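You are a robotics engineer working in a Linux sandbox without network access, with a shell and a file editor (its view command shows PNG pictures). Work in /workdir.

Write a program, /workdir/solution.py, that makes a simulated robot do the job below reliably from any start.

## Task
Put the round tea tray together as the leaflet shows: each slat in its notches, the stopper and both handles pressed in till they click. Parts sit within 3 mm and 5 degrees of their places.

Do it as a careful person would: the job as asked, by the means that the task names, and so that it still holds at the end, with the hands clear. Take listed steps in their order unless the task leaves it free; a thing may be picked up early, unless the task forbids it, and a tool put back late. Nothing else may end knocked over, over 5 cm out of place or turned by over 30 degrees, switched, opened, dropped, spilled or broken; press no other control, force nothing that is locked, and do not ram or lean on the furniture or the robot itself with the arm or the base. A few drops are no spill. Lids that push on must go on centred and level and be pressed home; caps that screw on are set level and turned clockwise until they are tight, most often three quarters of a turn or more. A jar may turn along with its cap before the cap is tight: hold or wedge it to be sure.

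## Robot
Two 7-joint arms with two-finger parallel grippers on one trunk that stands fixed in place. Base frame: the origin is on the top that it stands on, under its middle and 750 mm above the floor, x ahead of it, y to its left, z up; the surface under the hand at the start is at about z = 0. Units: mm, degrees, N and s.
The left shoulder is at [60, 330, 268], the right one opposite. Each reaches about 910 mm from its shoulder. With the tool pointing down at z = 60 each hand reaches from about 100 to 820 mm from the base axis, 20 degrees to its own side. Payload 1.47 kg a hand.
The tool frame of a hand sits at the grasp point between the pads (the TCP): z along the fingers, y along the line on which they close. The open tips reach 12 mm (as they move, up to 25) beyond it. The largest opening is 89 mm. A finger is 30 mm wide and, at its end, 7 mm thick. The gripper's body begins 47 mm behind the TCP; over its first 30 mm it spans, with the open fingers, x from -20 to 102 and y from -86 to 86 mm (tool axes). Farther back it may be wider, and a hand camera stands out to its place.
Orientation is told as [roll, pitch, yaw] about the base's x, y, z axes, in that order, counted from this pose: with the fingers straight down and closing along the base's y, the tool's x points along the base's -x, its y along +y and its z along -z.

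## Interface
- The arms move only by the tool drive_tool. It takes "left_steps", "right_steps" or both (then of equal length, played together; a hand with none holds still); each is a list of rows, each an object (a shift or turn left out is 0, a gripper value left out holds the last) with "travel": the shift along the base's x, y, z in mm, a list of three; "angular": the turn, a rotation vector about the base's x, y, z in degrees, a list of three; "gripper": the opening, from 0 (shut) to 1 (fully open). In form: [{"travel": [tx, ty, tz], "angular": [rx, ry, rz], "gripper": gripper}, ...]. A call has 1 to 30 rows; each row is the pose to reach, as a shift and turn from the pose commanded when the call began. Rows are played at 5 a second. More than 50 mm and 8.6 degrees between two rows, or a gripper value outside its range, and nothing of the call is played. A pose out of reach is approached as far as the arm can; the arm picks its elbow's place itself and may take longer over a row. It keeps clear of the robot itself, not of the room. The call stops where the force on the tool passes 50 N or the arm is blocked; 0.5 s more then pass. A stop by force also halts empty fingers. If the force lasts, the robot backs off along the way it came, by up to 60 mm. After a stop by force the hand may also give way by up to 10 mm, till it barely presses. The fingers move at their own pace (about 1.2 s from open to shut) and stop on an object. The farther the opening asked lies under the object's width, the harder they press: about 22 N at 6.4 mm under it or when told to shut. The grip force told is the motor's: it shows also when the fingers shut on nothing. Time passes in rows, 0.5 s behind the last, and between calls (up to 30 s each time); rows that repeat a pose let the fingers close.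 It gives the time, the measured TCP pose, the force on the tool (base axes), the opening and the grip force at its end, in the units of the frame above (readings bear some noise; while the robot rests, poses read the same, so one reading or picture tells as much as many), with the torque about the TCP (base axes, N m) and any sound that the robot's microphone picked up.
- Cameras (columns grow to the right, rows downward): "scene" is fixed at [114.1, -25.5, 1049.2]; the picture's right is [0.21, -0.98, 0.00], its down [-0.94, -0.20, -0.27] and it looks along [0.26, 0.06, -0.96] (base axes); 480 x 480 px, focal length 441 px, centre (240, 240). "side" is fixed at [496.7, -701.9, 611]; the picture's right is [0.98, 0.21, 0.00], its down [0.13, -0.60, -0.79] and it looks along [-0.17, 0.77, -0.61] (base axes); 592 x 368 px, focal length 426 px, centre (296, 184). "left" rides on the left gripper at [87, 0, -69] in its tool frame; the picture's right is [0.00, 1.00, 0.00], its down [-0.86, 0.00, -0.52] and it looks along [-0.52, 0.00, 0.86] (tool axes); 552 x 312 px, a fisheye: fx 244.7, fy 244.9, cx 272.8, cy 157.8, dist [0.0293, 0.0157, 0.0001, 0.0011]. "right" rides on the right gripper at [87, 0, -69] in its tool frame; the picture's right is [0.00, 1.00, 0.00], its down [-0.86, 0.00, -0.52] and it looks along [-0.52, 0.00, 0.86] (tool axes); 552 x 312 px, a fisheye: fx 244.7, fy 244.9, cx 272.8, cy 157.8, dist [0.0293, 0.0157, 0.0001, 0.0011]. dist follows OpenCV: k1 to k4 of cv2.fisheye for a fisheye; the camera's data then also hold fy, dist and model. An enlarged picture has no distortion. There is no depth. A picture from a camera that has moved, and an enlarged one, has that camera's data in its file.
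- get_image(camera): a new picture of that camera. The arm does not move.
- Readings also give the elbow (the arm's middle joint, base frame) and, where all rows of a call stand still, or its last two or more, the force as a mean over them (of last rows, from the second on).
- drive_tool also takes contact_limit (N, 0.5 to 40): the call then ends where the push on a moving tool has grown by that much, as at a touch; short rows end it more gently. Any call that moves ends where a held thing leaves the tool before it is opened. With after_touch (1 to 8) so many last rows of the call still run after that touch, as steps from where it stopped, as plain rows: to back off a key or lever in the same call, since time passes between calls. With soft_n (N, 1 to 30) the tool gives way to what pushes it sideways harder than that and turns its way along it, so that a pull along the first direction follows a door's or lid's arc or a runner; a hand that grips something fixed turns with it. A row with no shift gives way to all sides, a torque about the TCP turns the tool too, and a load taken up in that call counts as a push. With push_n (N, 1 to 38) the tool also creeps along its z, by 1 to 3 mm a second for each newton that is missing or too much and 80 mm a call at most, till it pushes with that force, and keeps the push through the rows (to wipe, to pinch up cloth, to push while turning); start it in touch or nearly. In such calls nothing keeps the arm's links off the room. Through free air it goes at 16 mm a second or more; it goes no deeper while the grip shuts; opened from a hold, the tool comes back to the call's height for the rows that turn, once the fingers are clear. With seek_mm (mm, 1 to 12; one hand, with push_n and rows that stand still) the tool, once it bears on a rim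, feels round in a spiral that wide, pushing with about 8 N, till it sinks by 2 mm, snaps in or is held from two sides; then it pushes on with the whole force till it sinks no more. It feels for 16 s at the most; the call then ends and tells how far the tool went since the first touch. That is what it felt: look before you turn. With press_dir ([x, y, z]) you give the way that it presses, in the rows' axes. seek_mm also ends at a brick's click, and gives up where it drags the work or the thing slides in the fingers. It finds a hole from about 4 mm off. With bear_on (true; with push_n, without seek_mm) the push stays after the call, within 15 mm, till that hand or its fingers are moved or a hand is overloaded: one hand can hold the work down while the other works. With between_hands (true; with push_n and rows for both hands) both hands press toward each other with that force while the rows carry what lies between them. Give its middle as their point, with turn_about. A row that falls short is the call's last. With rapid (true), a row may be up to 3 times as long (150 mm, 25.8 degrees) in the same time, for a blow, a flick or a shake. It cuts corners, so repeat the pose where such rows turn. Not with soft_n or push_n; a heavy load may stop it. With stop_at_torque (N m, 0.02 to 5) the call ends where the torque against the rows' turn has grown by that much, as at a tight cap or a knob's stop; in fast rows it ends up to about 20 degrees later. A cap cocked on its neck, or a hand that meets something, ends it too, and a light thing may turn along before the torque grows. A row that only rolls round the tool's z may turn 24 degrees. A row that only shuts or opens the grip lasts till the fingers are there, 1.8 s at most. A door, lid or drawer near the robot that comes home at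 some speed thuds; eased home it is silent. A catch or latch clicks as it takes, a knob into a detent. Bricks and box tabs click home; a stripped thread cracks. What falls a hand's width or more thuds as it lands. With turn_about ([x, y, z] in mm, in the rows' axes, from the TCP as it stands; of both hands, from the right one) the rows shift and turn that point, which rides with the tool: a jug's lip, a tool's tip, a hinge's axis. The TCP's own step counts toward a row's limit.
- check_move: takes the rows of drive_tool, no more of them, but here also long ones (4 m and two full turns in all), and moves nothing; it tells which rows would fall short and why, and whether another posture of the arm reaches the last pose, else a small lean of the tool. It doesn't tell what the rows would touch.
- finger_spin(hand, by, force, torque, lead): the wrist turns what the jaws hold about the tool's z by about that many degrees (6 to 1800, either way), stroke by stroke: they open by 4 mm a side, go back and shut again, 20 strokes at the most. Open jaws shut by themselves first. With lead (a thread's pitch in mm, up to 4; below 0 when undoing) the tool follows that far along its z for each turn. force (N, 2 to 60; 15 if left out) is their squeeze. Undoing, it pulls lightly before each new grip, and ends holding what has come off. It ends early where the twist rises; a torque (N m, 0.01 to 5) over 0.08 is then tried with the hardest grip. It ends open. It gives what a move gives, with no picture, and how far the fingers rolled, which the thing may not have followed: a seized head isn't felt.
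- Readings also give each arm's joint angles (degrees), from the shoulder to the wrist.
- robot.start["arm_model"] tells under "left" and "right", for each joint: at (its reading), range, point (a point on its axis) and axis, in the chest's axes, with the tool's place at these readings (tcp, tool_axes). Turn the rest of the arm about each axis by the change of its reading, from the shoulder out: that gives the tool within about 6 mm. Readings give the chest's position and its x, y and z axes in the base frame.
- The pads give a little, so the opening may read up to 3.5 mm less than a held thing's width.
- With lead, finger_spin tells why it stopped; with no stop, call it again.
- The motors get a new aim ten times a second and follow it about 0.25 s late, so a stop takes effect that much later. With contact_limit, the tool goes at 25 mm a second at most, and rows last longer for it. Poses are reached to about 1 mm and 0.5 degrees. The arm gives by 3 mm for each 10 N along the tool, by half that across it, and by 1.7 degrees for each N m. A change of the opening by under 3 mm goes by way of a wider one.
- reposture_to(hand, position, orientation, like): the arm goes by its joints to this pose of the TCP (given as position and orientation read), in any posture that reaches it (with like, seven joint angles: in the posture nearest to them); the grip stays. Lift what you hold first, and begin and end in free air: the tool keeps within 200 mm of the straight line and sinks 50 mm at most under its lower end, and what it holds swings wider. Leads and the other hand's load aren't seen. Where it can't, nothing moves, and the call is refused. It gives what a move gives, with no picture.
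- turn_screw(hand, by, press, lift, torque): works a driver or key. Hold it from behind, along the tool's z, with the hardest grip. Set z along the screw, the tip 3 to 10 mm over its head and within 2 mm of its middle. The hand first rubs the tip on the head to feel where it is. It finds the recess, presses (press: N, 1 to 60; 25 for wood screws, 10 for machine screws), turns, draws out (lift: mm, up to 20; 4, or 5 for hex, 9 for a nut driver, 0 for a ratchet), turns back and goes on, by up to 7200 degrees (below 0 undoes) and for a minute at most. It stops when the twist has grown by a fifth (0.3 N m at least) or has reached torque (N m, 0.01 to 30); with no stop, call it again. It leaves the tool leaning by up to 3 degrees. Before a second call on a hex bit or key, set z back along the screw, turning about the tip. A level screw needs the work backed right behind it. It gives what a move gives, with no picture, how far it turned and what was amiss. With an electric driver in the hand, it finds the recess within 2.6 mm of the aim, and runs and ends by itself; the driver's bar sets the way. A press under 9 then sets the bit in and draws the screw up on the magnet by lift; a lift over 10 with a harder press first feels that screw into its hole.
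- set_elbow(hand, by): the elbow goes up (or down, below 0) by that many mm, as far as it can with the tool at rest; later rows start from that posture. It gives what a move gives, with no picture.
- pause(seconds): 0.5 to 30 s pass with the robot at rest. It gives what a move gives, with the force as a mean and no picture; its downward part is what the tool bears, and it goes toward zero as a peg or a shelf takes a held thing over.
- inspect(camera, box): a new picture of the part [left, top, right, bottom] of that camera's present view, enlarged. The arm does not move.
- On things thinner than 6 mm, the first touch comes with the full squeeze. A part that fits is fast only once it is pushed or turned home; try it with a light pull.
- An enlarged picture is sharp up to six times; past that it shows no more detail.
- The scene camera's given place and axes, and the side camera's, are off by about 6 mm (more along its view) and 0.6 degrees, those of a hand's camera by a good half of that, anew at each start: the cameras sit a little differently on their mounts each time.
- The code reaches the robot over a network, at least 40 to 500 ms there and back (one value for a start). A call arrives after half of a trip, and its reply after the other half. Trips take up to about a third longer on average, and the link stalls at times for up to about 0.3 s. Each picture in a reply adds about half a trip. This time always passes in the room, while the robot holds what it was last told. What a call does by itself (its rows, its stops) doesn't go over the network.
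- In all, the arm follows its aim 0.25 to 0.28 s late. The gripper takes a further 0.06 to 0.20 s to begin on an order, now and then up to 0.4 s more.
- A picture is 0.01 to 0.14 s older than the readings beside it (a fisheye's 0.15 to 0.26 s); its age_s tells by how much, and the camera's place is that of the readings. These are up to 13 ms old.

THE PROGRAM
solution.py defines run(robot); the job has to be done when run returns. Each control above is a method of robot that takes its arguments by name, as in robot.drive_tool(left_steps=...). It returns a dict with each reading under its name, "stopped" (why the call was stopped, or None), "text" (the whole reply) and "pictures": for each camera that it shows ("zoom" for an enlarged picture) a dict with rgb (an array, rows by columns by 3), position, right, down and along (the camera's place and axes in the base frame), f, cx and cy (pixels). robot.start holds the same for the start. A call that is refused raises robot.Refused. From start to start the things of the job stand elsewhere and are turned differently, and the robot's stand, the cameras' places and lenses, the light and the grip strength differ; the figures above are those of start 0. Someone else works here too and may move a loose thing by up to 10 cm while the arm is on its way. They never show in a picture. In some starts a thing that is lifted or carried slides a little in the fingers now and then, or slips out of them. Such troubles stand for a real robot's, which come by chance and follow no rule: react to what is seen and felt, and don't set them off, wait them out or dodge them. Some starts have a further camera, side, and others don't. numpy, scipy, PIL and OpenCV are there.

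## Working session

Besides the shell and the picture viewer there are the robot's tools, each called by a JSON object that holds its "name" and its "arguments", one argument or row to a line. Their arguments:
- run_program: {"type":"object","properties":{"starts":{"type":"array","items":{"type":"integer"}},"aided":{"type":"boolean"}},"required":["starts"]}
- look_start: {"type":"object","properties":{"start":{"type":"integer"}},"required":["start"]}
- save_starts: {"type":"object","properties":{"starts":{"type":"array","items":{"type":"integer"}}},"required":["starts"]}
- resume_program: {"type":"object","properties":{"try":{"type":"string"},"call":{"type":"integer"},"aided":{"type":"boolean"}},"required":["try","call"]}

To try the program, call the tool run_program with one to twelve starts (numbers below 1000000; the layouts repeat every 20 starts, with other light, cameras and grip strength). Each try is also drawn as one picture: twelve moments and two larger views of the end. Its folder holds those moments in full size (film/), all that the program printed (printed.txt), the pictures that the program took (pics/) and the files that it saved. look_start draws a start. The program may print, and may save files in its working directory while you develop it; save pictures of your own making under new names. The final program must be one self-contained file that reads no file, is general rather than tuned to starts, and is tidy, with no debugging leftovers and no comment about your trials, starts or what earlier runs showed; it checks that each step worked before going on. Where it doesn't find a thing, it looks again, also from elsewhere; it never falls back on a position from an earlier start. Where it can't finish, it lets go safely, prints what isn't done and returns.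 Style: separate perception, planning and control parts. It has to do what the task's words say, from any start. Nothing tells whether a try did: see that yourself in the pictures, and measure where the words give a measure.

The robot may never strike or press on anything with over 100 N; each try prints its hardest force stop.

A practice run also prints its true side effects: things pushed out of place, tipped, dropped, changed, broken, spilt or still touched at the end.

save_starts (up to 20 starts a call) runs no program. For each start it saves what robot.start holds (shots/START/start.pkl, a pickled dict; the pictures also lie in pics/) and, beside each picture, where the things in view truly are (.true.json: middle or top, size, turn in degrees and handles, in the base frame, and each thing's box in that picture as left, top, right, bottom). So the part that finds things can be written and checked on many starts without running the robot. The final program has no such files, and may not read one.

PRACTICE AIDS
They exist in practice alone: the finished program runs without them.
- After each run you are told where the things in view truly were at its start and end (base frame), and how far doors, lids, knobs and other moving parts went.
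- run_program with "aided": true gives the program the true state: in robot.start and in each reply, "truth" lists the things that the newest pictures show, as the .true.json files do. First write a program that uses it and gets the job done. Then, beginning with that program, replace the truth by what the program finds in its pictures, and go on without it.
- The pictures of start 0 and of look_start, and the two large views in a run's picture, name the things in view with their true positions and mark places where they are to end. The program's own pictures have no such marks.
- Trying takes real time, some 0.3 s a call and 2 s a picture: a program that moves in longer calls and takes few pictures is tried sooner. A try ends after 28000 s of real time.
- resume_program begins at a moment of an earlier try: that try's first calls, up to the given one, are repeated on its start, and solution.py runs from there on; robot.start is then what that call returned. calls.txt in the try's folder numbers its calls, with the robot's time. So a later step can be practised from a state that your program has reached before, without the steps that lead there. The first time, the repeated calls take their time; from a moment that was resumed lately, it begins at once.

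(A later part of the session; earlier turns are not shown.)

{"name": "run_program", "arguments": {
  "starts": [701,703,705,707,708,709,711,712,713,714,715,717]
}}

```text
start 701: the program ran to its end; ended at 111 s after 67 calls; force stops 0; side effects: none; picture: runs/033_start701/film.png
truly, at the start (base frame, mm): longest dark slat middle [317.0, 230.0, 20.0], turned 0.0 degrees; long pale slat middle [439.0, 324.0, 7.0], turned 1.0 degrees; long pale slat middle [317.0, 288.0, 20.0], turned 0.0 degrees; short dark slat middle [317.0, 201.0, 20.0], turned 0.0 degrees; short dark slat middle [319.0, 164.0, 20.0], turned 7.0 degrees; short pale slat middle [276.0, 383.0, 17.0], turned -15.0 degrees; short pale slat middle [553.0, 203.0, 7.0], turned 70.0 degrees; notched bearer middle [416.0, -227.0, 12.0], turned 90.0 degrees; notched bearer middle [302.0, -206.0, 20.0], turned 0.0 degrees; brass handle middle [342.0, -248.0, 31.0], turned -90.0 degrees; brass handle middle [195.0, -355.0, 22.0], turned -132.0 degrees; red drain stopper middle [167.0, -210.0, 9.0], turned 61.0 degrees; kettle lid middle [506.0, -172.0, 207.0], turned to 80.0 degrees (shut 0.0, open 80.0); kettle lid button middle [502.0, -195.0, 148.0], slid to -0.0 (shut 0.0, open 3.0); electric kettle middle [511.0, -140.0, 74.0], turned -99.0 degrees; stoneware cup middle [468.0, -13.0, 35.0], turned 111.0 degrees
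truly, at the end (base frame, mm): longest dark slat middle [317.0, 230.0, 20.0], turned 0.0 degrees; long pale slat middle [439.0, 324.0, 7.0], turned 1.0 degrees; long pale slat middle [317.0, 288.0, 20.0], turned 0.0 degrees; short dark slat middle [317.0, 201.0, 20.0], turned 0.0 degrees; short dark slat middle [319.0, 164.0, 20.0], turned 7.0 degrees; short pale slat middle [276.0, 383.0, 17.0], turned -15.0 degrees; short pale slat middle [553.0, 203.0, 7.0], turned 70.0 degrees; notched bearer middle [416.0, -227.0, 12.0], turned 90.0 degrees; notched bearer middle [302.0, -206.0, 20.0], turned 0.0 degrees; brass handle middle [342.0, -248.0, 31.0], turned -90.0 degrees; brass handle middle [195.0, -355.0, 22.0], turned -132.0 degrees; red drain stopper middle [167.0, -210.0, 9.0], turned 61.0 degrees; kettle lid middle [506.0, -172.0, 207.0], turned to 80.0 degrees (shut 0.0, open 80.0); kettle lid button middle [502.0, -195.0, 148.0], slid to -0.0 (shut 0.0, open 3.0); mobile phone middle [293.0, 407.0, 5.0], turned -78.0 degrees; bearer board middle [302.0, -232.0, 9.0], turned -90.0 degrees
truly, parts that move: kettle lid turns from 0 (shut) to 80 (open) degrees: 80 at the start, 80 to 80 on the way, 80 at the end; kettle lid button slides from 0 (shut) to 3 (open) mm: -0 at the start, -0 to -0 on the way, -0 at the end; earbud case lid turns from 0 (shut) to 100 (open) degrees: -0 at the start, -0 to -0 on the way, -0 at the end; kettle switch turns from 0 (shut) to 14 (open) degrees: 0 at the start, 0 to 0 on the way, 0 at the end
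Stopped: not enough values to unpack (expected 2, got 0)
Not fitted: stopper, bearer, bearer, longest dark slat, long pale slat, long pale slat, short dark slat, short dark slat, short pale slat, short pale slat, handle, handle
leant: 0 calls 67 real 196 cpu 11

start 703: the program ran to its end; ended at 88 s after 68 calls; force stops 0; side effects: none; picture: runs/033_start703/film.png
truly, at the start (base frame, mm): longest dark slat middle [484.0, 262.0, 7.0], turned 87.0 degrees; long pale slat middle [267.0, 172.0, 20.0], turned 0.0 degrees; long pale slat middle [226.0, 319.0, 13.0], turned 13.0 degrees; short dark slat middle [267.0, 201.0, 20.0], turned 0.0 degrees; short dark slat middle [267.0, 259.0, 20.0], turned 0.0 degrees; short pale slat middle [417.0, 191.0, 18.0], turned -148.0 degrees; short pale slat middle [403.0, 296.0, 15.0], turned 179.0 degrees; notched bearer middle [258.0, -164.0, 20.0], turned 1.0 degrees; notched bearer middle [259.0, -200.0, 20.0], turned 1.0 degrees; brass handle middle [300.0, -241.0, 31.0], turned -89.0 degrees; brass handle middle [318.0, -272.0, 30.0], turned -87.0 degrees; red drain stopper middle [151.0, -248.0, 11.0], turned -159.0 degrees; kettle lid middle [456.0, -172.0, 207.0], turned to 80.0 degrees (shut 0.0, open 80.0); kettle lid button middle [452.0, -195.0, 148.0], slid to -0.0 (shut 0.0, open 3.0); electric kettle middle [461.0, -140.0, 74.0], turned -99.0 degrees; stoneware cup middle [418.0, -13.0, 35.0], turned 111.0 degrees
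truly, at the end (base frame, mm): longest dark slat middle [484.0, 262.0, 7.0], turned 87.0 degrees; long pale slat middle [267.0, 172.0, 20.0], turned 0.0 degrees; long pale slat middle [226.0, 319.0, 13.0], turned 13.0 degrees; short dark slat middle [267.0, 201.0, 20.0], turned 0.0 degrees; short dark slat middle [267.0, 259.0, 20.0], turned 0.0 degrees; short pale slat middle [417.0, 191.0, 18.0], turned -148.0 degrees; short pale slat middle [403.0, 296.0, 15.0], turned 179.0 degrees; notched bearer middle [258.0, -164.0, 20.0], turned 1.0 degrees; notched bearer middle [259.0, -200.0, 20.0], turned 1.0 degrees; brass handle middle [300.0, -241.0, 31.0], turned -89.0 degrees; brass handle middle [318.0, -272.0, 30.0], turned -87.0 degrees; red drain stopper middle [151.0, -248.0, 11.0], turned -159.0 degrees; kettle lid middle [456.0, -172.0, 207.0], turned to 80.0 degrees (shut 0.0, open 80.0); kettle lid button middle [452.0, -195.0, 148.0], slid to -0.0 (shut 0.0, open 3.0); mobile phone middle [263.0, 379.0, 5.0], turned -84.0 degrees; earbud case lid middle [382.0, 446.0, 20.0], turned to -0.0 degrees (shut 0.0, open 100.0)
truly, parts that move: kettle lid turns from 0 (shut) to 80 (open) degrees: 80 at the start, 80 to 80 on the way, 80 at the end; kettle lid button slides from 0 (shut) to 3 (open) mm: -0 at the start, -0 to -0 on the way, -0 at the end; earbud case lid turns from 0 (shut) to 100 (open) degrees: -0 at the start, -0 to -0 on the way, -0 at the end; top desk drawer slides from 0 (shut) to 360 (open) mm: 0 at the start, 0 to 0 on the way, 0 at the end
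Stopped: not enough values to unpack (expected 2, got 0)
Not fitted: stopper, bearer, bearer, longest dark slat, long pale slat, long pale slat, short dark slat, short dark slat, short pale slat, short pale slat, handle, handle
leant: 0 calls 68 real 174 cpu 12

start 705: the program ran to its end; ended at 121 s after 68 calls; force stops 0; side effects: none; picture: runs/033_start705/film.png
truly, at the start (base frame, mm): longest dark slat middle [267.0, 280.0, 20.0], turned 0.0 degrees; long pale slat middle [267.0, 222.0, 20.0], turned 0.0 degrees; long pale slat middle [267.0, 338.0, 20.0], turned 0.0 degrees; short dark slat middle [267.0, 251.0, 20.0], turned 0.0 degrees; short dark slat middle [221.0, 438.0, 17.0], turned -30.0 degrees; short pale slat middle [388.0, 253.0, 20.0], turned -117.0 degrees; short pale slat middle [480.0, 236.0, 12.0], turned 118.0 degrees; notched bearer middle [230.0, -116.0, 20.0], turned 9.0 degrees; notched bearer middle [170.0, -177.0, 20.0], turned -172.0 degrees; brass handle middle [225.0, -260.0, 10.0], turned -39.0 degrees; brass handle middle [181.0, -311.0, 22.0], turned 39.0 degrees; red drain stopper middle [323.0, -281.0, 11.0], turned -53.0 degrees; kettle lid middle [456.0, -122.0, 207.0], turned to 80.0 degrees (shut 0.0, open 80.0); kettle lid button middle [452.0, -145.0, 148.0], slid to -0.0 (shut 0.0, open 3.0); electric kettle middle [461.0, -90.0, 74.0], turned -99.0 degrees; stoneware cup middle [419.0, 37.0, 35.0], turned 111.0 degrees
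truly, at the end (base frame, mm): longest dark slat middle [267.0, 280.0, 20.0], turned 0.0 degrees; long pale slat middle [267.0, 222.0, 20.0], turned 0.0 degrees; long pale slat middle [267.0, 338.0, 20.0], turned 0.0 degrees; short dark slat middle [267.0, 251.0, 20.0], turned 0.0 degrees; short dark slat middle [221.0, 438.0, 17.0], turned -30.0 degrees; short pale slat middle [388.0, 253.0, 20.0], turned -117.0 degrees; short pale slat middle [480.0, 236.0, 12.0], turned 118.0 degrees; notched bearer middle [230.0, -116.0, 20.0], turned 9.0 degrees; notched bearer middle [170.0, -177.0, 20.0], turned -172.0 degrees; brass handle middle [225.0, -260.0, 10.0], turned -39.0 degrees; brass handle middle [181.0, -311.0, 22.0], turned 39.0 degrees; red drain stopper middle [323.0, -281.0, 11.0], turned -53.0 degrees; kettle lid middle [456.0, -122.0, 207.0], turned to 80.0 degrees (shut 0.0, open 80.0); kettle lid button middle [452.0, -145.0, 148.0], slid to -0.0 (shut 0.0, open 3.0); slat board middle [312.0, 280.0, 7.0], turned -90.0 degrees; cleaning cloth middle [345.0, -411.0, 5.0]
truly, parts that move: kettle lid turns from 0 (shut) to 80 (open) degrees: 80 at the start, 80 to 80 on the way, 80 at the end; kettle lid button slides from 0 (shut) to 3 (open) mm: -0 at the start, -0 to -0 on the way, -0 at the end; kettle switch turns from 0 (shut) to 14 (open) degrees: 0 at the start, 0 to 0 on the way, 0 at the end; earbud case lid turns from 0 (shut) to 100 (open) degrees: -0 at the start, -0 to -0 on the way, -0 at the end
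Stopped: not enough values to unpack (expected 2, got 0)
Not fitted: stopper, bearer, bearer, longest dark slat, long pale slat, long pale slat, short dark slat, short dark slat, short pale slat, short pale slat, handle, handle
leant: 0 calls 68 real 194 cpu 12

start 707: the program ran to its end; ended at 97 s after 72 calls; force stops 0; side effects: none; picture: runs/033_start707/film.png
truly, at the start (base frame, mm): longest dark slat middle [317.0, 330.0, 20.0], turned 0.0 degrees; long pale slat middle [183.0, 312.0, 7.0], turned -97.0 degrees; long pale slat middle [317.0, 388.0, 20.0], turned 0.0 degrees; short dark slat middle [210.0, 448.0, 7.0], turned -2.0 degrees; short dark slat middle [317.0, 359.0, 20.0], turned 0.0 degrees; short pale slat middle [494.0, 362.0, 19.0], turned -157.0 degrees; short pale slat middle [519.0, 300.0, 15.0], turned -172.0 degrees; notched bearer middle [250.0, -41.0, 12.0], turned -1.0 degrees; notched bearer middle [317.0, -118.0, 20.0], turned 4.0 degrees; brass handle middle [222.0, -205.0, 9.0], turned -148.0 degrees; brass handle middle [391.0, -194.0, 30.0], turned 97.0 degrees; red drain stopper middle [305.0, -194.0, 19.0], turned -53.0 degrees; kettle lid middle [506.0, -72.0, 207.0], turned to 80.0 degrees (shut 0.0, open 80.0); kettle lid button middle [502.0, -95.0, 148.0], slid to -0.0 (shut 0.0, open 3.0); stoneware cup middle [469.0, 87.0, 35.0], turned 111.0 degrees; stoneware cup middle [469.0, 175.0, 35.0], turned 44.0 degrees
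truly, at the end (base frame, mm): longest dark slat middle [317.0, 330.0, 20.0], turned 0.0 degrees; long pale slat middle [183.0, 312.0, 7.0], turned -97.0 degrees; long pale slat middle [317.0, 388.0, 20.0], turned 0.0 degrees; short dark slat middle [210.0, 448.0, 7.0], turned -2.0 degrees; short dark slat middle [317.0, 359.0, 20.0], turned 0.0 degrees; short pale slat middle [494.0, 362.0, 19.0], turned -157.0 degrees; short pale slat middle [519.0, 300.0, 15.0], turned -172.0 degrees; notched bearer middle [250.0, -41.0, 12.0], turned -1.0 degrees; notched bearer middle [317.0, -118.0, 20.0], turned 4.0 degrees; brass handle middle [222.0, -205.0, 9.0], turned -148.0 degrees; brass handle middle [391.0, -194.0, 30.0], turned 97.0 degrees; red drain stopper middle [305.0, -194.0, 19.0], turned -53.0 degrees; slat board middle [362.0, 330.0, 7.0], turned -90.0 degrees; cleaning cloth middle [395.0, -361.0, 5.0]; kettle lid middle [506.0, -72.0, 207.0], turned to 80.0 degrees (shut 0.0, open 80.0); kettle lid button middle [502.0, -95.0, 148.0], slid to -0.0 (shut 0.0, open 3.0)
truly, parts that move: kettle lid turns from 0 (shut) to 80 (open) degrees: 80 at the start, 80 to 80 on the way, 80 at the end; kettle lid button slides from 0 (shut) to 3 (open) mm: -0 at the start, -0 to -0 on the way, -0 at the end; kettle switch turns from 0 (shut) to 14 (open) degrees: 0 at the start, 0 to 0 on the way, 0 at the end
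Stopped: not enough values to unpack (expected 2, got 0)
Not fitted: stopper, bearer, bearer, longest dark slat, long pale slat, long pale slat, short dark slat, short dark slat, short pale slat, short pale slat, handle, handle
leant: 0 calls 72 real 190 cpu 13

start 708: the program ran to its end; ended at 100 s after 67 calls; force stops 0; side effects: none; picture: runs/033_start708/film.png
truly, at the start (base frame, mm): longest dark slat middle [317.0, 230.0, 20.0], turned 0.0 degrees; long pale slat middle [317.0, 172.0, 20.0], turned 0.0 degrees; long pale slat middle [317.0, 288.0, 20.0], turned 0.0 degrees; short dark slat middle [317.0, 201.0, 20.0], turned 0.0 degrees; short dark slat middle [317.0, 259.0, 20.0], turned 0.0 degrees; short pale slat middle [466.0, 326.0, 7.0], turned 176.0 degrees; short pale slat middle [290.0, 412.0, 17.0], turned 83.0 degrees; notched bearer middle [311.0, -165.0, 20.0], turned 0.0 degrees; notched bearer middle [312.0, -201.0, 20.0], turned 0.0 degrees; brass handle middle [223.0, -242.0, 11.0], turned 36.0 degrees; brass handle middle [501.0, -306.0, 22.0], turned -98.0 degrees; red drain stopper middle [389.0, -341.0, 11.0], turned 6.0 degrees; kettle lid middle [506.0, -172.0, 207.0], turned to 80.0 degrees (shut 0.0, open 80.0); kettle lid button middle [502.0, -195.0, 148.0], slid to -0.0 (shut 0.0, open 3.0); bottle cap middle [700.0, 473.0, 174.0], turned -52.0 degrees; stoneware cup middle [468.0, -13.0, 35.0], turned 111.0 degrees
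truly, at the end (base frame, mm): longest dark slat middle [317.0, 230.0, 20.0], turned 0.0 degrees; long pale slat middle [317.0, 172.0, 20.0], turned 0.0 degrees; long pale slat middle [317.0, 288.0, 20.0], turned 0.0 degrees; short dark slat middle [317.0, 201.0, 20.0], turned 0.0 degrees; short dark slat middle [317.0, 259.0, 20.0], turned 0.0 degrees; short pale slat middle [466.0, 326.0, 7.0], turned 176.0 degrees; short pale slat middle [290.0, 412.0, 17.0], turned 83.0 degrees; notched bearer middle [311.0, -165.0, 20.0], turned 0.0 degrees; notched bearer middle [312.0, -201.0, 20.0], turned 0.0 degrees; brass handle middle [223.0, -242.0, 11.0], turned 36.0 degrees; brass handle middle [501.0, -306.0, 22.0], turned -98.0 degrees; red drain stopper middle [389.0, -341.0, 11.0], turned 6.0 degrees; kettle lid middle [506.0, -172.0, 207.0], turned to 80.0 degrees (shut 0.0, open 80.0); kettle lid button middle [502.0, -195.0, 148.0], slid to -0.0 (shut 0.0, open 3.0); mobile phone middle [295.0, 417.0, 5.0], turned -108.0 degrees; bearer board middle [312.0, -227.0, 9.0], turned -90.0 degrees
truly, parts that move: kettle lid turns from 0 (shut) to 80 (open) degrees: 80 at the start, 80 to 80 on the way, 80 at the end; kettle lid button slides from 0 (shut) to 3 (open) mm: -0 at the start, -0 to -0 on the way, -0 at the end; earbud case lid turns from 0 (shut) to 100 (open) degrees: -0 at the start, -0 to -0 on the way, -0 at the end; kettle switch turns from 0 (shut) to 14 (open) degrees: 0 at the start, 0 to 0 on the way, 0 at the end
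Stopped: not enough values to unpack (expected 2, got 0)
Not fitted: stopper, bearer, bearer, longest dark slat, long pale slat, long pale slat, short dark slat, short dark slat, short pale slat, short pale slat, handle, handle
leant: 0 calls 67 real 185 cpu 12

start 709: the program ran to its end; ended at 98 s after 71 calls; force stops 0; side effects: none; picture: runs/033_start709/film.png
truly, at the start (base frame, mm): longest dark slat middle [316.0, 185.0, 20.0], turned -1.0 degrees; long pale slat middle [315.0, 127.0, 20.0], turned -1.0 degrees; long pale slat middle [229.0, 290.0, 19.0], turned 141.0 degrees; short dark slat middle [316.0, 156.0, 20.0], turned -1.0 degrees; short dark slat middle [316.0, 214.0, 20.0], turned -1.0 degrees; short pale slat middle [343.0, 373.0, 13.0], turned 11.0 degrees; short pale slat middle [566.0, 171.0, 7.0], turned 123.0 degrees; notched bearer middle [287.0, -301.0, 20.0], turned 94.0 degrees; notched bearer middle [201.0, -345.0, 12.0], turned -77.0 degrees; brass handle middle [389.0, -327.0, 30.0], turned -170.0 degrees; brass handle middle [512.0, -332.0, 22.0], turned 5.0 degrees; red drain stopper middle [385.0, -256.0, 19.0], turned 6.0 degrees; kettle lid middle [506.0, -222.0, 207.0], turned to 80.0 degrees (shut 0.0, open 80.0); kettle lid button middle [502.0, -245.0, 148.0], slid to -0.0 (shut 0.0, open 3.0); slat board middle [361.0, 184.0, 7.0], turned -91.0 degrees; electric kettle middle [511.0, -190.0, 74.0], turned -99.0 degrees
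truly, at the end (base frame, mm): longest dark slat middle [316.0, 185.0, 20.0], turned -1.0 degrees; long pale slat middle [315.0, 127.0, 20.0], turned -1.0 degrees; long pale slat middle [229.0, 290.0, 19.0], turned 141.0 degrees; short dark slat middle [316.0, 156.0, 20.0], turned -1.0 degrees; short dark slat middle [316.0, 214.0, 20.0], turned -1.0 degrees; short pale slat middle [343.0, 373.0, 13.0], turned 11.0 degrees; short pale slat middle [566.0, 171.0, 7.0], turned 123.0 degrees; notched bearer middle [287.0, -301.0, 20.0], turned 94.0 degrees; notched bearer middle [201.0, -345.0, 12.0], turned -77.0 degrees; brass handle middle [389.0, -327.0, 30.0], turned -170.0 degrees; brass handle middle [512.0, -332.0, 22.0], turned 5.0 degrees; red drain stopper middle [385.0, -256.0, 19.0], turned 6.0 degrees; kettle lid middle [506.0, -222.0, 207.0], turned to 80.0 degrees (shut 0.0, open 80.0); kettle lid button middle [502.0, -245.0, 148.0], slid to -0.0 (shut 0.0, open 3.0); bearer board middle [299.0, -281.0, 9.0], turned -85.0 degrees; mobile phone middle [229.0, 364.0, 5.0], turned -71.0 degrees
truly, parts that move: kettle lid turns from 0 (shut) to 80 (open) degrees: 80 at the start, 80 to 80 on the way, 80 at the end; kettle lid button slides from 0 (shut) to 3 (open) mm: -0 at the start, -0 to -0 on the way, -0 at the end; kettle switch turns from 0 (shut) to 14 (open) degrees: 0 at the start, 0 to 0 on the way, 0 at the end; earbud case lid turns from 0 (shut) to 100 (open) degrees: -0 at the start, -0 to -0 on the way, -0 at the end
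Stopped: not enough values to unpack (expected 2, got 0)
Not fitted: stopper, bearer, bearer, longest dark slat, long pale slat, long pale slat, short dark slat, short dark slat, short pale slat, short pale slat, handle, handle
leant: 0 calls 71 real 188 cpu 12

start 711: the program ran to its end; ended at 85 s after 68 calls; force stops 0; side effects: none; picture: runs/033_start711/film.png
truly, at the start (base frame, mm): longest dark slat middle [304.0, 240.0, 20.0], turned -2.0 degrees; long pale slat middle [302.0, 182.0, 20.0], turned -2.0 degrees; long pale slat middle [232.0, 360.0, 17.0], turned 51.0 degrees; short dark slat middle [422.0, 321.0, 13.0], turned 167.0 degrees; short dark slat middle [323.0, 341.0, 17.0], turned -84.0 degrees; short pale slat middle [434.0, 235.0, 20.0], turned -92.0 degrees; short pale slat middle [497.0, 205.0, 15.0], turned -157.0 degrees; notched bearer middle [283.0, -167.0, 20.0], turned -4.0 degrees; notched bearer middle [281.0, -203.0, 20.0], turned -4.0 degrees; brass handle middle [220.0, -391.0, 22.0], turned 80.0 degrees; brass handle middle [450.0, -260.0, 22.0], turned 81.0 degrees; red drain stopper middle [334.0, -342.0, 9.0], turned 1.0 degrees; kettle lid middle [506.0, -172.0, 207.0], turned to 80.0 degrees (shut 0.0, open 80.0); kettle lid button middle [502.0, -195.0, 148.0], slid to -0.0 (shut 0.0, open 3.0); electric kettle middle [511.0, -140.0, 74.0], turned -99.0 degrees; stoneware cup middle [468.0, -13.0, 35.0], turned 111.0 degrees
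truly, at the end (base frame, mm): longest dark slat middle [304.0, 240.0, 20.0], turned -2.0 degrees; long pale slat middle [302.0, 182.0, 20.0], turned -2.0 degrees; long pale slat middle [232.0, 360.0, 17.0], turned 51.0 degrees; short dark slat middle [422.0, 321.0, 13.0], turned 167.0 degrees; short dark slat middle [323.0, 341.0, 17.0], turned -84.0 degrees; short pale slat middle [434.0, 235.0, 20.0], turned -92.0 degrees; short pale slat middle [497.0, 205.0, 15.0], turned -157.0 degrees; notched bearer middle [283.0, -167.0, 20.0], turned -4.0 degrees; notched bearer middle [281.0, -203.0, 20.0], turned -4.0 degrees; brass handle middle [220.0, -391.0, 22.0], turned 80.0 degrees; brass handle middle [450.0, -260.0, 22.0], turned 81.0 degrees; red drain stopper middle [334.0, -342.0, 9.0], turned 1.0 degrees; kettle lid middle [506.0, -172.0, 207.0], turned to 80.0 degrees (shut 0.0, open 80.0); kettle lid button middle [502.0, -195.0, 148.0], slid to -0.0 (shut 0.0, open 3.0); mobile phone middle [305.0, 389.0, 5.0], turned -86.0 degrees; slat board middle [349.0, 238.0, 7.0], turned -92.0 degrees
truly, parts that move: kettle lid turns from 0 (shut) to 80 (open) degrees: 80 at the start, 80 to 80 on the way, 80 at the end; kettle lid button slides from 0 (shut) to 3 (open) mm: -0 at the start, -0 to -0 on the way, -0 at the end; earbud case lid turns from 0 (shut) to 100 (open) degrees: -0 at the start, -0 to -0 on the way, -0 at the end; kettle switch turns from 0 (shut) to 14 (open) degrees: 0 at the start, 0 to 0 on the way, 0 at the end
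Stopped: not enough values to unpack (expected 2, got 0)
Not fitted: stopper, bearer, bearer, longest dark slat, long pale slat, long pale slat, short dark slat, short dark slat, short pale slat, short pale slat, handle, handle
leant: 0 calls 68 real 170 cpu 11

start 712: the program ran to its end; ended at 88 s after 71 calls; force stops 0; side effects: none; picture: runs/033_start712/film.png
truly, at the start (base frame, mm): longest dark slat middle [267.0, 280.0, 20.0], turned 0.0 degrees; long pale slat middle [266.0, 214.0, 20.0], turned 167.0 degrees; long pale slat middle [267.0, 338.0, 20.0], turned 0.0 degrees; short dark slat middle [321.0, 399.0, 17.0], turned -148.0 degrees; short dark slat middle [267.0, 309.0, 20.0], turned 0.0 degrees; short pale slat middle [510.0, 231.0, 7.0], turned 164.0 degrees; short pale slat middle [444.0, 372.0, 7.0], turned 178.0 degrees; notched bearer middle [247.0, -109.0, 20.0], turned 1.0 degrees; notched bearer middle [210.0, -175.0, 18.0], turned 0.0 degrees; brass handle middle [352.0, -198.0, 10.0], turned 10.0 degrees; brass handle middle [154.0, -309.0, 22.0], turned 47.0 degrees; red drain stopper middle [157.0, -239.0, 19.0], turned 8.0 degrees; kettle lid button middle [452.0, -145.0, 148.0], slid to -0.0 (shut 0.0, open 3.0); kettle lid middle [456.0, -122.0, 207.0], turned to 80.0 degrees (shut 0.0, open 80.0); leather tray middle [584.0, -511.0, 11.0], turned -89.0 degrees; kettle switch middle [451.0, -151.0, 16.0], turned to 0.0 degrees (shut 0.0, open 14.0)
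truly, at the end (base frame, mm): longest dark slat middle [267.0, 280.0, 20.0], turned 0.0 degrees; long pale slat middle [266.0, 214.0, 20.0], turned 167.0 degrees; long pale slat middle [267.0, 338.0, 20.0], turned 0.0 degrees; short dark slat middle [321.0, 399.0, 17.0], turned -148.0 degrees; short dark slat middle [267.0, 309.0, 20.0], turned 0.0 degrees; short pale slat middle [510.0, 231.0, 7.0], turned 164.0 degrees; short pale slat middle [444.0, 372.0, 7.0], turned 178.0 degrees; notched bearer middle [247.0, -109.0, 20.0], turned 1.0 degrees; notched bearer middle [210.0, -175.0, 18.0], turned 0.0 degrees; brass handle middle [352.0, -198.0, 10.0], turned 10.0 degrees; brass handle middle [154.0, -309.0, 22.0], turned 47.0 degrees; red drain stopper middle [157.0, -239.0, 19.0], turned 8.0 degrees; kettle lid middle [456.0, -122.0, 207.0], turned to 80.0 degrees (shut 0.0, open 80.0); kettle lid button middle [452.0, -145.0, 148.0], slid to -0.0 (shut 0.0, open 3.0); slat board middle [312.0, 280.0, 7.0], turned -90.0 degrees; cleaning cloth middle [345.0, -411.0, 5.0]
truly, parts that move: kettle lid button slides from 0 (shut) to 3 (open) mm: -0 at the start, -0 to -0 on the way, -0 at the end; kettle lid turns from 0 (shut) to 80 (open) degrees: 80 at the start, 80 to 80 on the way, 80 at the end; kettle switch turns from 0 (shut) to 14 (open) degrees: 0 at the start, 0 to 0 on the way, 0 at the end; earbud case lid turns from 0 (shut) to 100 (open) degrees: -0 at the start, -0 to -0 on the way, -0 at the end
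Stopped: not enough values to unpack (expected 2, got 0)
Not fitted: stopper, bearer, bearer, longest dark slat, long pale slat, long pale slat, short dark slat, short dark slat, short pale slat, short pale slat, handle, handle
leant: 0 calls 71 real 169 cpu 12

start 713: the program ran to its end; ended at 103 s after 71 calls; force stops 0; side effects: none; picture: runs/033_start713/film.png
truly, at the start (base frame, mm): longest dark slat middle [162.0, 182.0, 15.0], turned 179.0 degrees; long pale slat middle [267.0, 122.0, 20.0], turned 0.0 degrees; long pale slat middle [327.0, 299.0, 7.0], turned -176.0 degrees; short dark slat middle [248.0, 368.0, 17.0], turned 22.0 degrees; short dark slat middle [267.0, 209.0, 20.0], turned 0.0 degrees; short pale slat middle [485.0, 183.0, 7.0], turned 103.0 degrees; short pale slat middle [364.0, 178.0, 15.0], turned -95.0 degrees; notched bearer middle [213.0, -186.0, 9.0], turned -14.0 degrees; notched bearer middle [160.0, -412.0, 17.0], turned 86.0 degrees; brass handle middle [422.0, -336.0, 22.0], turned 9.0 degrees; brass handle middle [328.0, -359.0, 27.0], turned 37.0 degrees; red drain stopper middle [285.0, -285.0, 19.0], turned 121.0 degrees; kettle lid middle [456.0, -222.0, 207.0], turned to 80.0 degrees (shut 0.0, open 80.0); kettle lid button middle [452.0, -245.0, 148.0], slid to -0.0 (shut 0.0, open 3.0); electric kettle middle [461.0, -190.0, 74.0], turned -99.0 degrees; stoneware cup middle [418.0, -63.0, 35.0], turned 111.0 degrees
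truly, at the end (base frame, mm): longest dark slat middle [162.0, 182.0, 15.0], turned 179.0 degrees; long pale slat middle [267.0, 122.0, 20.0], turned 0.0 degrees; long pale slat middle [327.0, 299.0, 7.0], turned -176.0 degrees; short dark slat middle [248.0, 368.0, 17.0], turned 22.0 degrees; short dark slat middle [267.0, 209.0, 20.0], turned 0.0 degrees; short pale slat middle [485.0, 183.0, 7.0], turned 103.0 degrees; short pale slat middle [364.0, 178.0, 15.0], turned -95.0 degrees; notched bearer middle [213.0, -186.0, 9.0], turned -14.0 degrees; notched bearer middle [160.0, -412.0, 17.0], turned 86.0 degrees; brass handle middle [422.0, -336.0, 22.0], turned 9.0 degrees; brass handle middle [328.0, -359.0, 27.0], turned 37.0 degrees; red drain stopper middle [285.0, -285.0, 19.0], turned 121.0 degrees; kettle lid middle [456.0, -222.0, 207.0], turned to 80.0 degrees (shut 0.0, open 80.0); kettle lid button middle [452.0, -245.0, 148.0], slid to -0.0 (shut 0.0, open 3.0); earbud case lid middle [382.0, 396.0, 20.0], turned to -0.0 degrees (shut 0.0, open 100.0); bearer board middle [252.0, -282.0, 9.0], turned -90.0 degrees
truly, parts that move: kettle lid turns from 0 (shut) to 80 (open) degrees: 80 at the start, 80 to 80 on the way, 80 at the end; kettle lid button slides from 0 (shut) to 3 (open) mm: -0 at the start, -0 to -0 on the way, -0 at the end; earbud case lid turns from 0 (shut) to 100 (open) degrees: -0 at the start, -0 to -0 on the way, -0 at the end; kettle switch turns from 0 (shut) to 14 (open) degrees: 0 at the start, 0 to 0 on the way, 0 at the end
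Stopped: not enough values to unpack (expected 2, got 0)
Not fitted: stopper, bearer, bearer, longest dark slat, long pale slat, long pale slat, short dark slat, short dark slat, short pale slat, short pale slat, handle, handle
leant: 0 calls 71 real 186 cpu 12

start 714: the program ran to its end; ended at 97 s after 69 calls; force stops 0; side effects: none; picture: runs/033_start714/film.png
truly, at the start (base frame, mm): longest dark slat middle [477.0, 283.0, 7.0], turned -91.0 degrees; long pale slat middle [267.0, 222.0, 20.0], turned 0.0 degrees; long pale slat middle [267.0, 338.0, 20.0], turned 0.0 degrees; short dark slat middle [267.0, 251.0, 20.0], turned 0.0 degrees; short dark slat middle [255.0, 398.0, 16.0], turned -29.0 degrees; short pale slat middle [397.0, 280.0, 20.0], turned -90.0 degrees; short pale slat middle [437.0, 280.0, 20.0], turned -90.0 degrees; notched bearer middle [267.0, -111.0, 21.0], turned 8.0 degrees; notched bearer middle [252.0, -156.0, 20.0], turned 0.0 degrees; brass handle middle [272.0, -271.0, 22.0], turned 97.0 degrees; brass handle middle [194.0, -254.0, 13.0], turned 110.0 degrees; red drain stopper middle [354.0, -244.0, 11.0], turned 71.0 degrees; kettle lid middle [456.0, -122.0, 207.0], turned to 80.0 degrees (shut 0.0, open 80.0); kettle lid button middle [452.0, -145.0, 148.0], slid to -0.0 (shut 0.0, open 3.0); bottle cap middle [650.0, 523.0, 174.0], turned -52.0 degrees; water bottle middle [650.0, 523.0, 89.0], turned -52.0 degrees
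truly, at the end (base frame, mm): longest dark slat middle [477.0, 283.0, 7.0], turned -91.0 degrees; long pale slat middle [267.0, 222.0, 20.0], turned 0.0 degrees; long pale slat middle [267.0, 338.0, 20.0], turned 0.0 degrees; short dark slat middle [267.0, 251.0, 20.0], turned 0.0 degrees; short dark slat middle [255.0, 398.0, 16.0], turned -29.0 degrees; short pale slat middle [397.0, 280.0, 20.0], turned -90.0 degrees; short pale slat middle [437.0, 280.0, 20.0], turned -90.0 degrees; notched bearer middle [267.0, -111.0, 21.0], turned 8.0 degrees; notched bearer middle [252.0, -156.0, 20.0], turned 0.0 degrees; brass handle middle [272.0, -271.0, 22.0], turned 97.0 degrees; brass handle middle [194.0, -254.0, 13.0], turned 110.0 degrees; red drain stopper middle [354.0, -244.0, 11.0], turned 71.0 degrees; kettle lid middle [456.0, -122.0, 207.0], turned to 80.0 degrees (shut 0.0, open 80.0); kettle lid button middle [452.0, -145.0, 148.0], slid to -0.0 (shut 0.0, open 3.0); slat board middle [312.0, 280.0, 7.0], turned -90.0 degrees; cleaning cloth middle [345.0, -411.0, 5.0]
truly, parts that move: kettle lid turns from 0 (shut) to 80 (open) degrees: 80 at the start, 80 to 80 on the way, 80 at the end; kettle lid button slides from 0 (shut) to 3 (open) mm: -0 at the start, -0 to -0 on the way, -0 at the end; kettle switch turns from 0 (shut) to 14 (open) degrees: 0 at the start, 0 to 0 on the way, 0 at the end
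Stopped: not enough values to unpack (expected 2, got 0)
Not fitted: stopper, bearer, bearer, longest dark slat, long pale slat, long pale slat, short dark slat, short dark slat, short pale slat, short pale slat, handle, handle
leant: 0 calls 69 real 181 cpu 13

start 715: the program ran to its end; ended at 113 s after 72 calls; force stops 0; side effects: none; picture: runs/033_start715/film.png
truly, at the start (base frame, mm): longest dark slat middle [317.0, 180.0, 20.0], turned 0.0 degrees; long pale slat middle [248.0, 111.0, 18.0], turned 21.0 degrees; long pale slat middle [221.0, 290.0, 13.0], turned 124.0 degrees; short dark slat middle [375.0, 301.0, 18.0], turned -107.0 degrees; short dark slat middle [317.0, 209.0, 20.0], turned 0.0 degrees; short pale slat middle [548.0, 184.0, 7.0], turned 93.0 degrees; short pale slat middle [446.0, 268.0, 14.0], turned 115.0 degrees; notched bearer middle [296.0, -203.0, 20.0], turned -2.0 degrees; notched bearer middle [295.0, -239.0, 20.0], turned -2.0 degrees; brass handle middle [302.0, -279.0, 30.0], turned -73.0 degrees; brass handle middle [184.0, -276.0, 10.0], turned -180.0 degrees; red drain stopper middle [435.0, -321.0, 11.0], turned 117.0 degrees; kettle lid middle [506.0, -222.0, 207.0], turned to 80.0 degrees (shut 0.0, open 80.0); kettle lid button middle [502.0, -245.0, 148.0], slid to -0.0 (shut 0.0, open 3.0); stoneware cup middle [468.0, -63.0, 35.0], turned 111.0 degrees; earbud case lid middle [432.0, 396.0, 20.0], turned to -0.0 degrees (shut 0.0, open 100.0)
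truly, at the end (base frame, mm): longest dark slat middle [317.0, 180.0, 20.0], turned 0.0 degrees; long pale slat middle [248.0, 111.0, 18.0], turned 21.0 degrees; long pale slat middle [221.0, 290.0, 13.0], turned 124.0 degrees; short dark slat middle [375.0, 301.0, 18.0], turned -107.0 degrees; short dark slat middle [317.0, 209.0, 20.0], turned 0.0 degrees; short pale slat middle [548.0, 184.0, 7.0], turned 93.0 degrees; short pale slat middle [446.0, 268.0, 14.0], turned 115.0 degrees; notched bearer middle [296.0, -203.0, 20.0], turned -2.0 degrees; notched bearer middle [295.0, -239.0, 20.0], turned -2.0 degrees; brass handle middle [302.0, -279.0, 30.0], turned -73.0 degrees; brass handle middle [184.0, -276.0, 10.0], turned -180.0 degrees; red drain stopper middle [435.0, -321.0, 11.0], turned 117.0 degrees; kettle lid middle [506.0, -222.0, 207.0], turned to 80.0 degrees (shut 0.0, open 80.0); kettle lid button middle [502.0, -245.0, 148.0], slid to -0.0 (shut 0.0, open 3.0); mobile phone middle [313.0, 329.0, 5.0], turned -84.0 degrees; bearer board middle [295.0, -265.0, 9.0], turned -92.0 degrees
truly, parts that move: kettle lid turns from 0 (shut) to 80 (open) degrees: 80 at the start, 80 to 80 on the way, 80 at the end; kettle lid button slides from 0 (shut) to 3 (open) mm: -0 at the start, -0 to -0 on the way, -0 at the end; earbud case lid turns from 0 (shut) to 100 (open) degrees: -0 at the start, -0 to -0 on the way, -0 at the end; kettle switch turns from 0 (shut) to 14 (open) degrees: 0 at the start, 0 to 0 on the way, 0 at the end
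Stopped: not enough values to unpack (expected 2, got 0)
Not fitted: stopper, bearer, bearer, longest dark slat, long pale slat, long pale slat, short dark slat, short dark slat, short pale slat, short pale slat, handle, handle
leant: 0 calls 72 real 195 cpu 12

start 717: the program ran to its end; ended at 104 s after 69 calls; force stops 0; side effects: none; picture: runs/033_start717/film.png
truly, at the start (base frame, mm): longest dark slat middle [317.0, 180.0, 20.0], turned 0.0 degrees; long pale slat middle [265.0, 65.0, 7.0], turned -6.0 degrees; long pale slat middle [317.0, 238.0, 20.0], turned 0.0 degrees; short dark slat middle [543.0, 243.0, 7.0], turned -103.0 degrees; short dark slat middle [317.0, 209.0, 20.0], turned 0.0 degrees; short pale slat middle [379.0, 300.0, 12.0], turned 120.0 degrees; short pale slat middle [302.0, 300.0, 17.0], turned -71.0 degrees; notched bearer middle [302.0, -220.0, 20.0], turned 0.0 degrees; notched bearer middle [332.0, -194.0, 12.0], turned 177.0 degrees; brass handle middle [236.0, -291.0, 30.0], turned 88.0 degrees; brass handle middle [420.0, -337.0, 10.0], turned 124.0 degrees; red drain stopper middle [219.0, -408.0, 11.0], turned 79.0 degrees; kettle lid middle [506.0, -222.0, 207.0], turned to 80.0 degrees (shut 0.0, open 80.0); earbud case lid middle [432.0, 396.0, 20.0], turned to -0.0 degrees (shut 0.0, open 100.0); kettle lid button middle [502.0, -245.0, 148.0], slid to -0.0 (shut 0.0, open 3.0); earbud case middle [432.0, 396.0, 7.0], turned -66.0 degrees
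truly, at the end (base frame, mm): longest dark slat middle [317.0, 180.0, 20.0], turned 0.0 degrees; long pale slat middle [265.0, 65.0, 7.0], turned -6.0 degrees; long pale slat middle [317.0, 238.0, 20.0], turned 0.0 degrees; short dark slat middle [543.0, 243.0, 7.0], turned -103.0 degrees; short dark slat middle [317.0, 209.0, 20.0], turned 0.0 degrees; short pale slat middle [379.0, 300.0, 12.0], turned 120.0 degrees; short pale slat middle [302.0, 300.0, 17.0], turned -71.0 degrees; notched bearer middle [302.0, -220.0, 20.0], turned 0.0 degrees; notched bearer middle [332.0, -194.0, 12.0], turned 177.0 degrees; brass handle middle [236.0, -291.0, 30.0], turned 88.0 degrees; brass handle middle [420.0, -337.0, 10.0], turned 124.0 degrees; red drain stopper middle [219.0, -408.0, 11.0], turned 79.0 degrees; kettle lid middle [506.0, -222.0, 207.0], turned to 80.0 degrees (shut 0.0, open 80.0); kettle lid button middle [502.0, -245.0, 148.0], slid to -0.0 (shut 0.0, open 3.0); mobile phone middle [280.0, 332.0, 5.0], turned -89.0 degrees; bearer board middle [302.0, -282.0, 9.0], turned -90.0 degrees
truly, parts that move: kettle lid turns from 0 (shut) to 80 (open) degrees: 80 at the start, 80 to 80 on the way, 80 at the end; earbud case lid turns from 0 (shut) to 100 (open) degrees: -0 at the start, -0 to -0 on the way, -0 at the end; kettle lid button slides from 0 (shut) to 3 (open) mm: -0 at the start, -0 to -0 on the way, -0 at the end
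Stopped: not enough values to unpack (expected 2, got 0)
Not fitted: stopper, bearer, bearer, longest dark slat, long pale slat, long pale slat, short dark slat, short dark slat, short pale slat, short pale slat, handle, handle
leant: 0 calls 69 real 197 cpu 12
```

```bash
cd /workdir; tail -32 runs/033_start701/log.txt | grep -v "  Q \|#" | cut -c1-160; grep -n "def fetch" -A14 src/60_job.py
```

```text
 measure_tub [53, 55, 57, 59, 61]  [302.1  -0.1   0.1] yaw -0.1 pitch 0.0 roll 0.0 s 0.83 l 798 0.1s
 spot_parts [4, 10, 16, 23, 29, 35] long pale slat [317.4 288.4  21.7] yaw -0.1 pitch 0.9 roll 4.9 s 0.94 l 551 4.7s
 spot_parts [4, 10, 16, 23, 29, 35] longest dark slat [317.5 230.2  22.3] yaw -0.0 pitch 0.7 roll 0.0 s 0.92 l 600 4.7s
 spot_parts [4, 10, 16, 23, 29, 35] short dark slat [317.4 201.1  22.3] yaw 0.1 pitch 1.5 roll -2.5 s 0.90 l 543 4.7s
 spot_parts [4, 10, 16, 23, 29, 35] long pale slat [439.5 324.7   9.1] yaw 1.1 pitch 0.1 roll 4.7 s 0.89 l 583 4.7s
 spot_parts [4, 10, 16, 23, 29, 35] bearer [ 416.6 -228.4   10.6] yaw 90.2 pitch 0.3 roll 179.0 s 0.86 l 740 4.7s
 spot_parts [4, 10, 16, 23, 29, 35] bearer [ 302.5 -206.8   21.4] yaw -0.0 pitch 1.9 roll 1.0 s 0.78 l 791 4.7s
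 spot_parts [4, 10, 16, 23, 29, 35] short dark slat [318.3 163.7  19.6] yaw 7.0 pitch 1.0 roll -1.5 s 0.75 l 545 4.7s
 spot_parts [4, 10, 16, 23, 29, 35] short pale slat [553.  203.1  10.9] yaw 70.1 pitch 1.6 roll -0.1 s 0.90 l 436 4.7s
 spot_parts [4, 10, 16, 23, 29, 35] short pale slat [275.9 383.3  18.2] yaw 165.7 pitch -1.6 roll 0.4 s 0.78 l 360 4.7s
 spot_parts [4, 10, 16, 23, 29, 35] stopper [ 168.5 -211.6   11.5] yaw -88.4 pitch -4.2 roll 105.9 s 0.84 l 91 4.7s
 spot_parts [4, 10, 16, 23, 29, 35] handle [ 193.6 -356.8   16.1] yaw 138.5 pitch -0.6 roll 0.2 s 0.79 l 280 4.7s
 spot_parts [4, 10, 16, 23, 29, 35] handle [ 342.4 -248.9   31.7] yaw -0.3 pitch -1.1 roll -0.3 s 0.75 l 250 4.7s
== fill stopper[ 0.  0. 15.] [real 174 cpu 10]
== find_part   [real 174 cpu 10]
 measure_part [64, 66] stopper [ 166.3 -209.1    9.1] yaw -169.8 pitch 81.4 roll 174.1 s 0.87 l 70 0.3s
== finish [real 193 cpu 11]
== recover  [real 193 cpu 11]
231:    def fetch(self, fit, views):
232-        """Returns a hand that has picked up a part. Where there is no room for the fingers, the part is nudged;
233-        if that has not helped, its neighbour is picked up instead."""
234-        hand, neighbour = self.pick(fit, views), self.bench.neighbour(fit)
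235-        if hand is None and neighbour and self.bench.cramped:
236-            neighbour, views = self.measure(neighbour, self.missing_shapes())
237-            hand = neighbour and self.pick(neighbour, views)
238-        if hand is None:
239-            self.bench.cramped = True
240-            self.make_room(fit)
241-            raise Setback("it lay too close to something to be gripped")
242-        return hand
243-
244-    def pick(self, fit, views):
245-        """Picks up a measured part; returns the hand that holds it, or None if no grip was found."""
```

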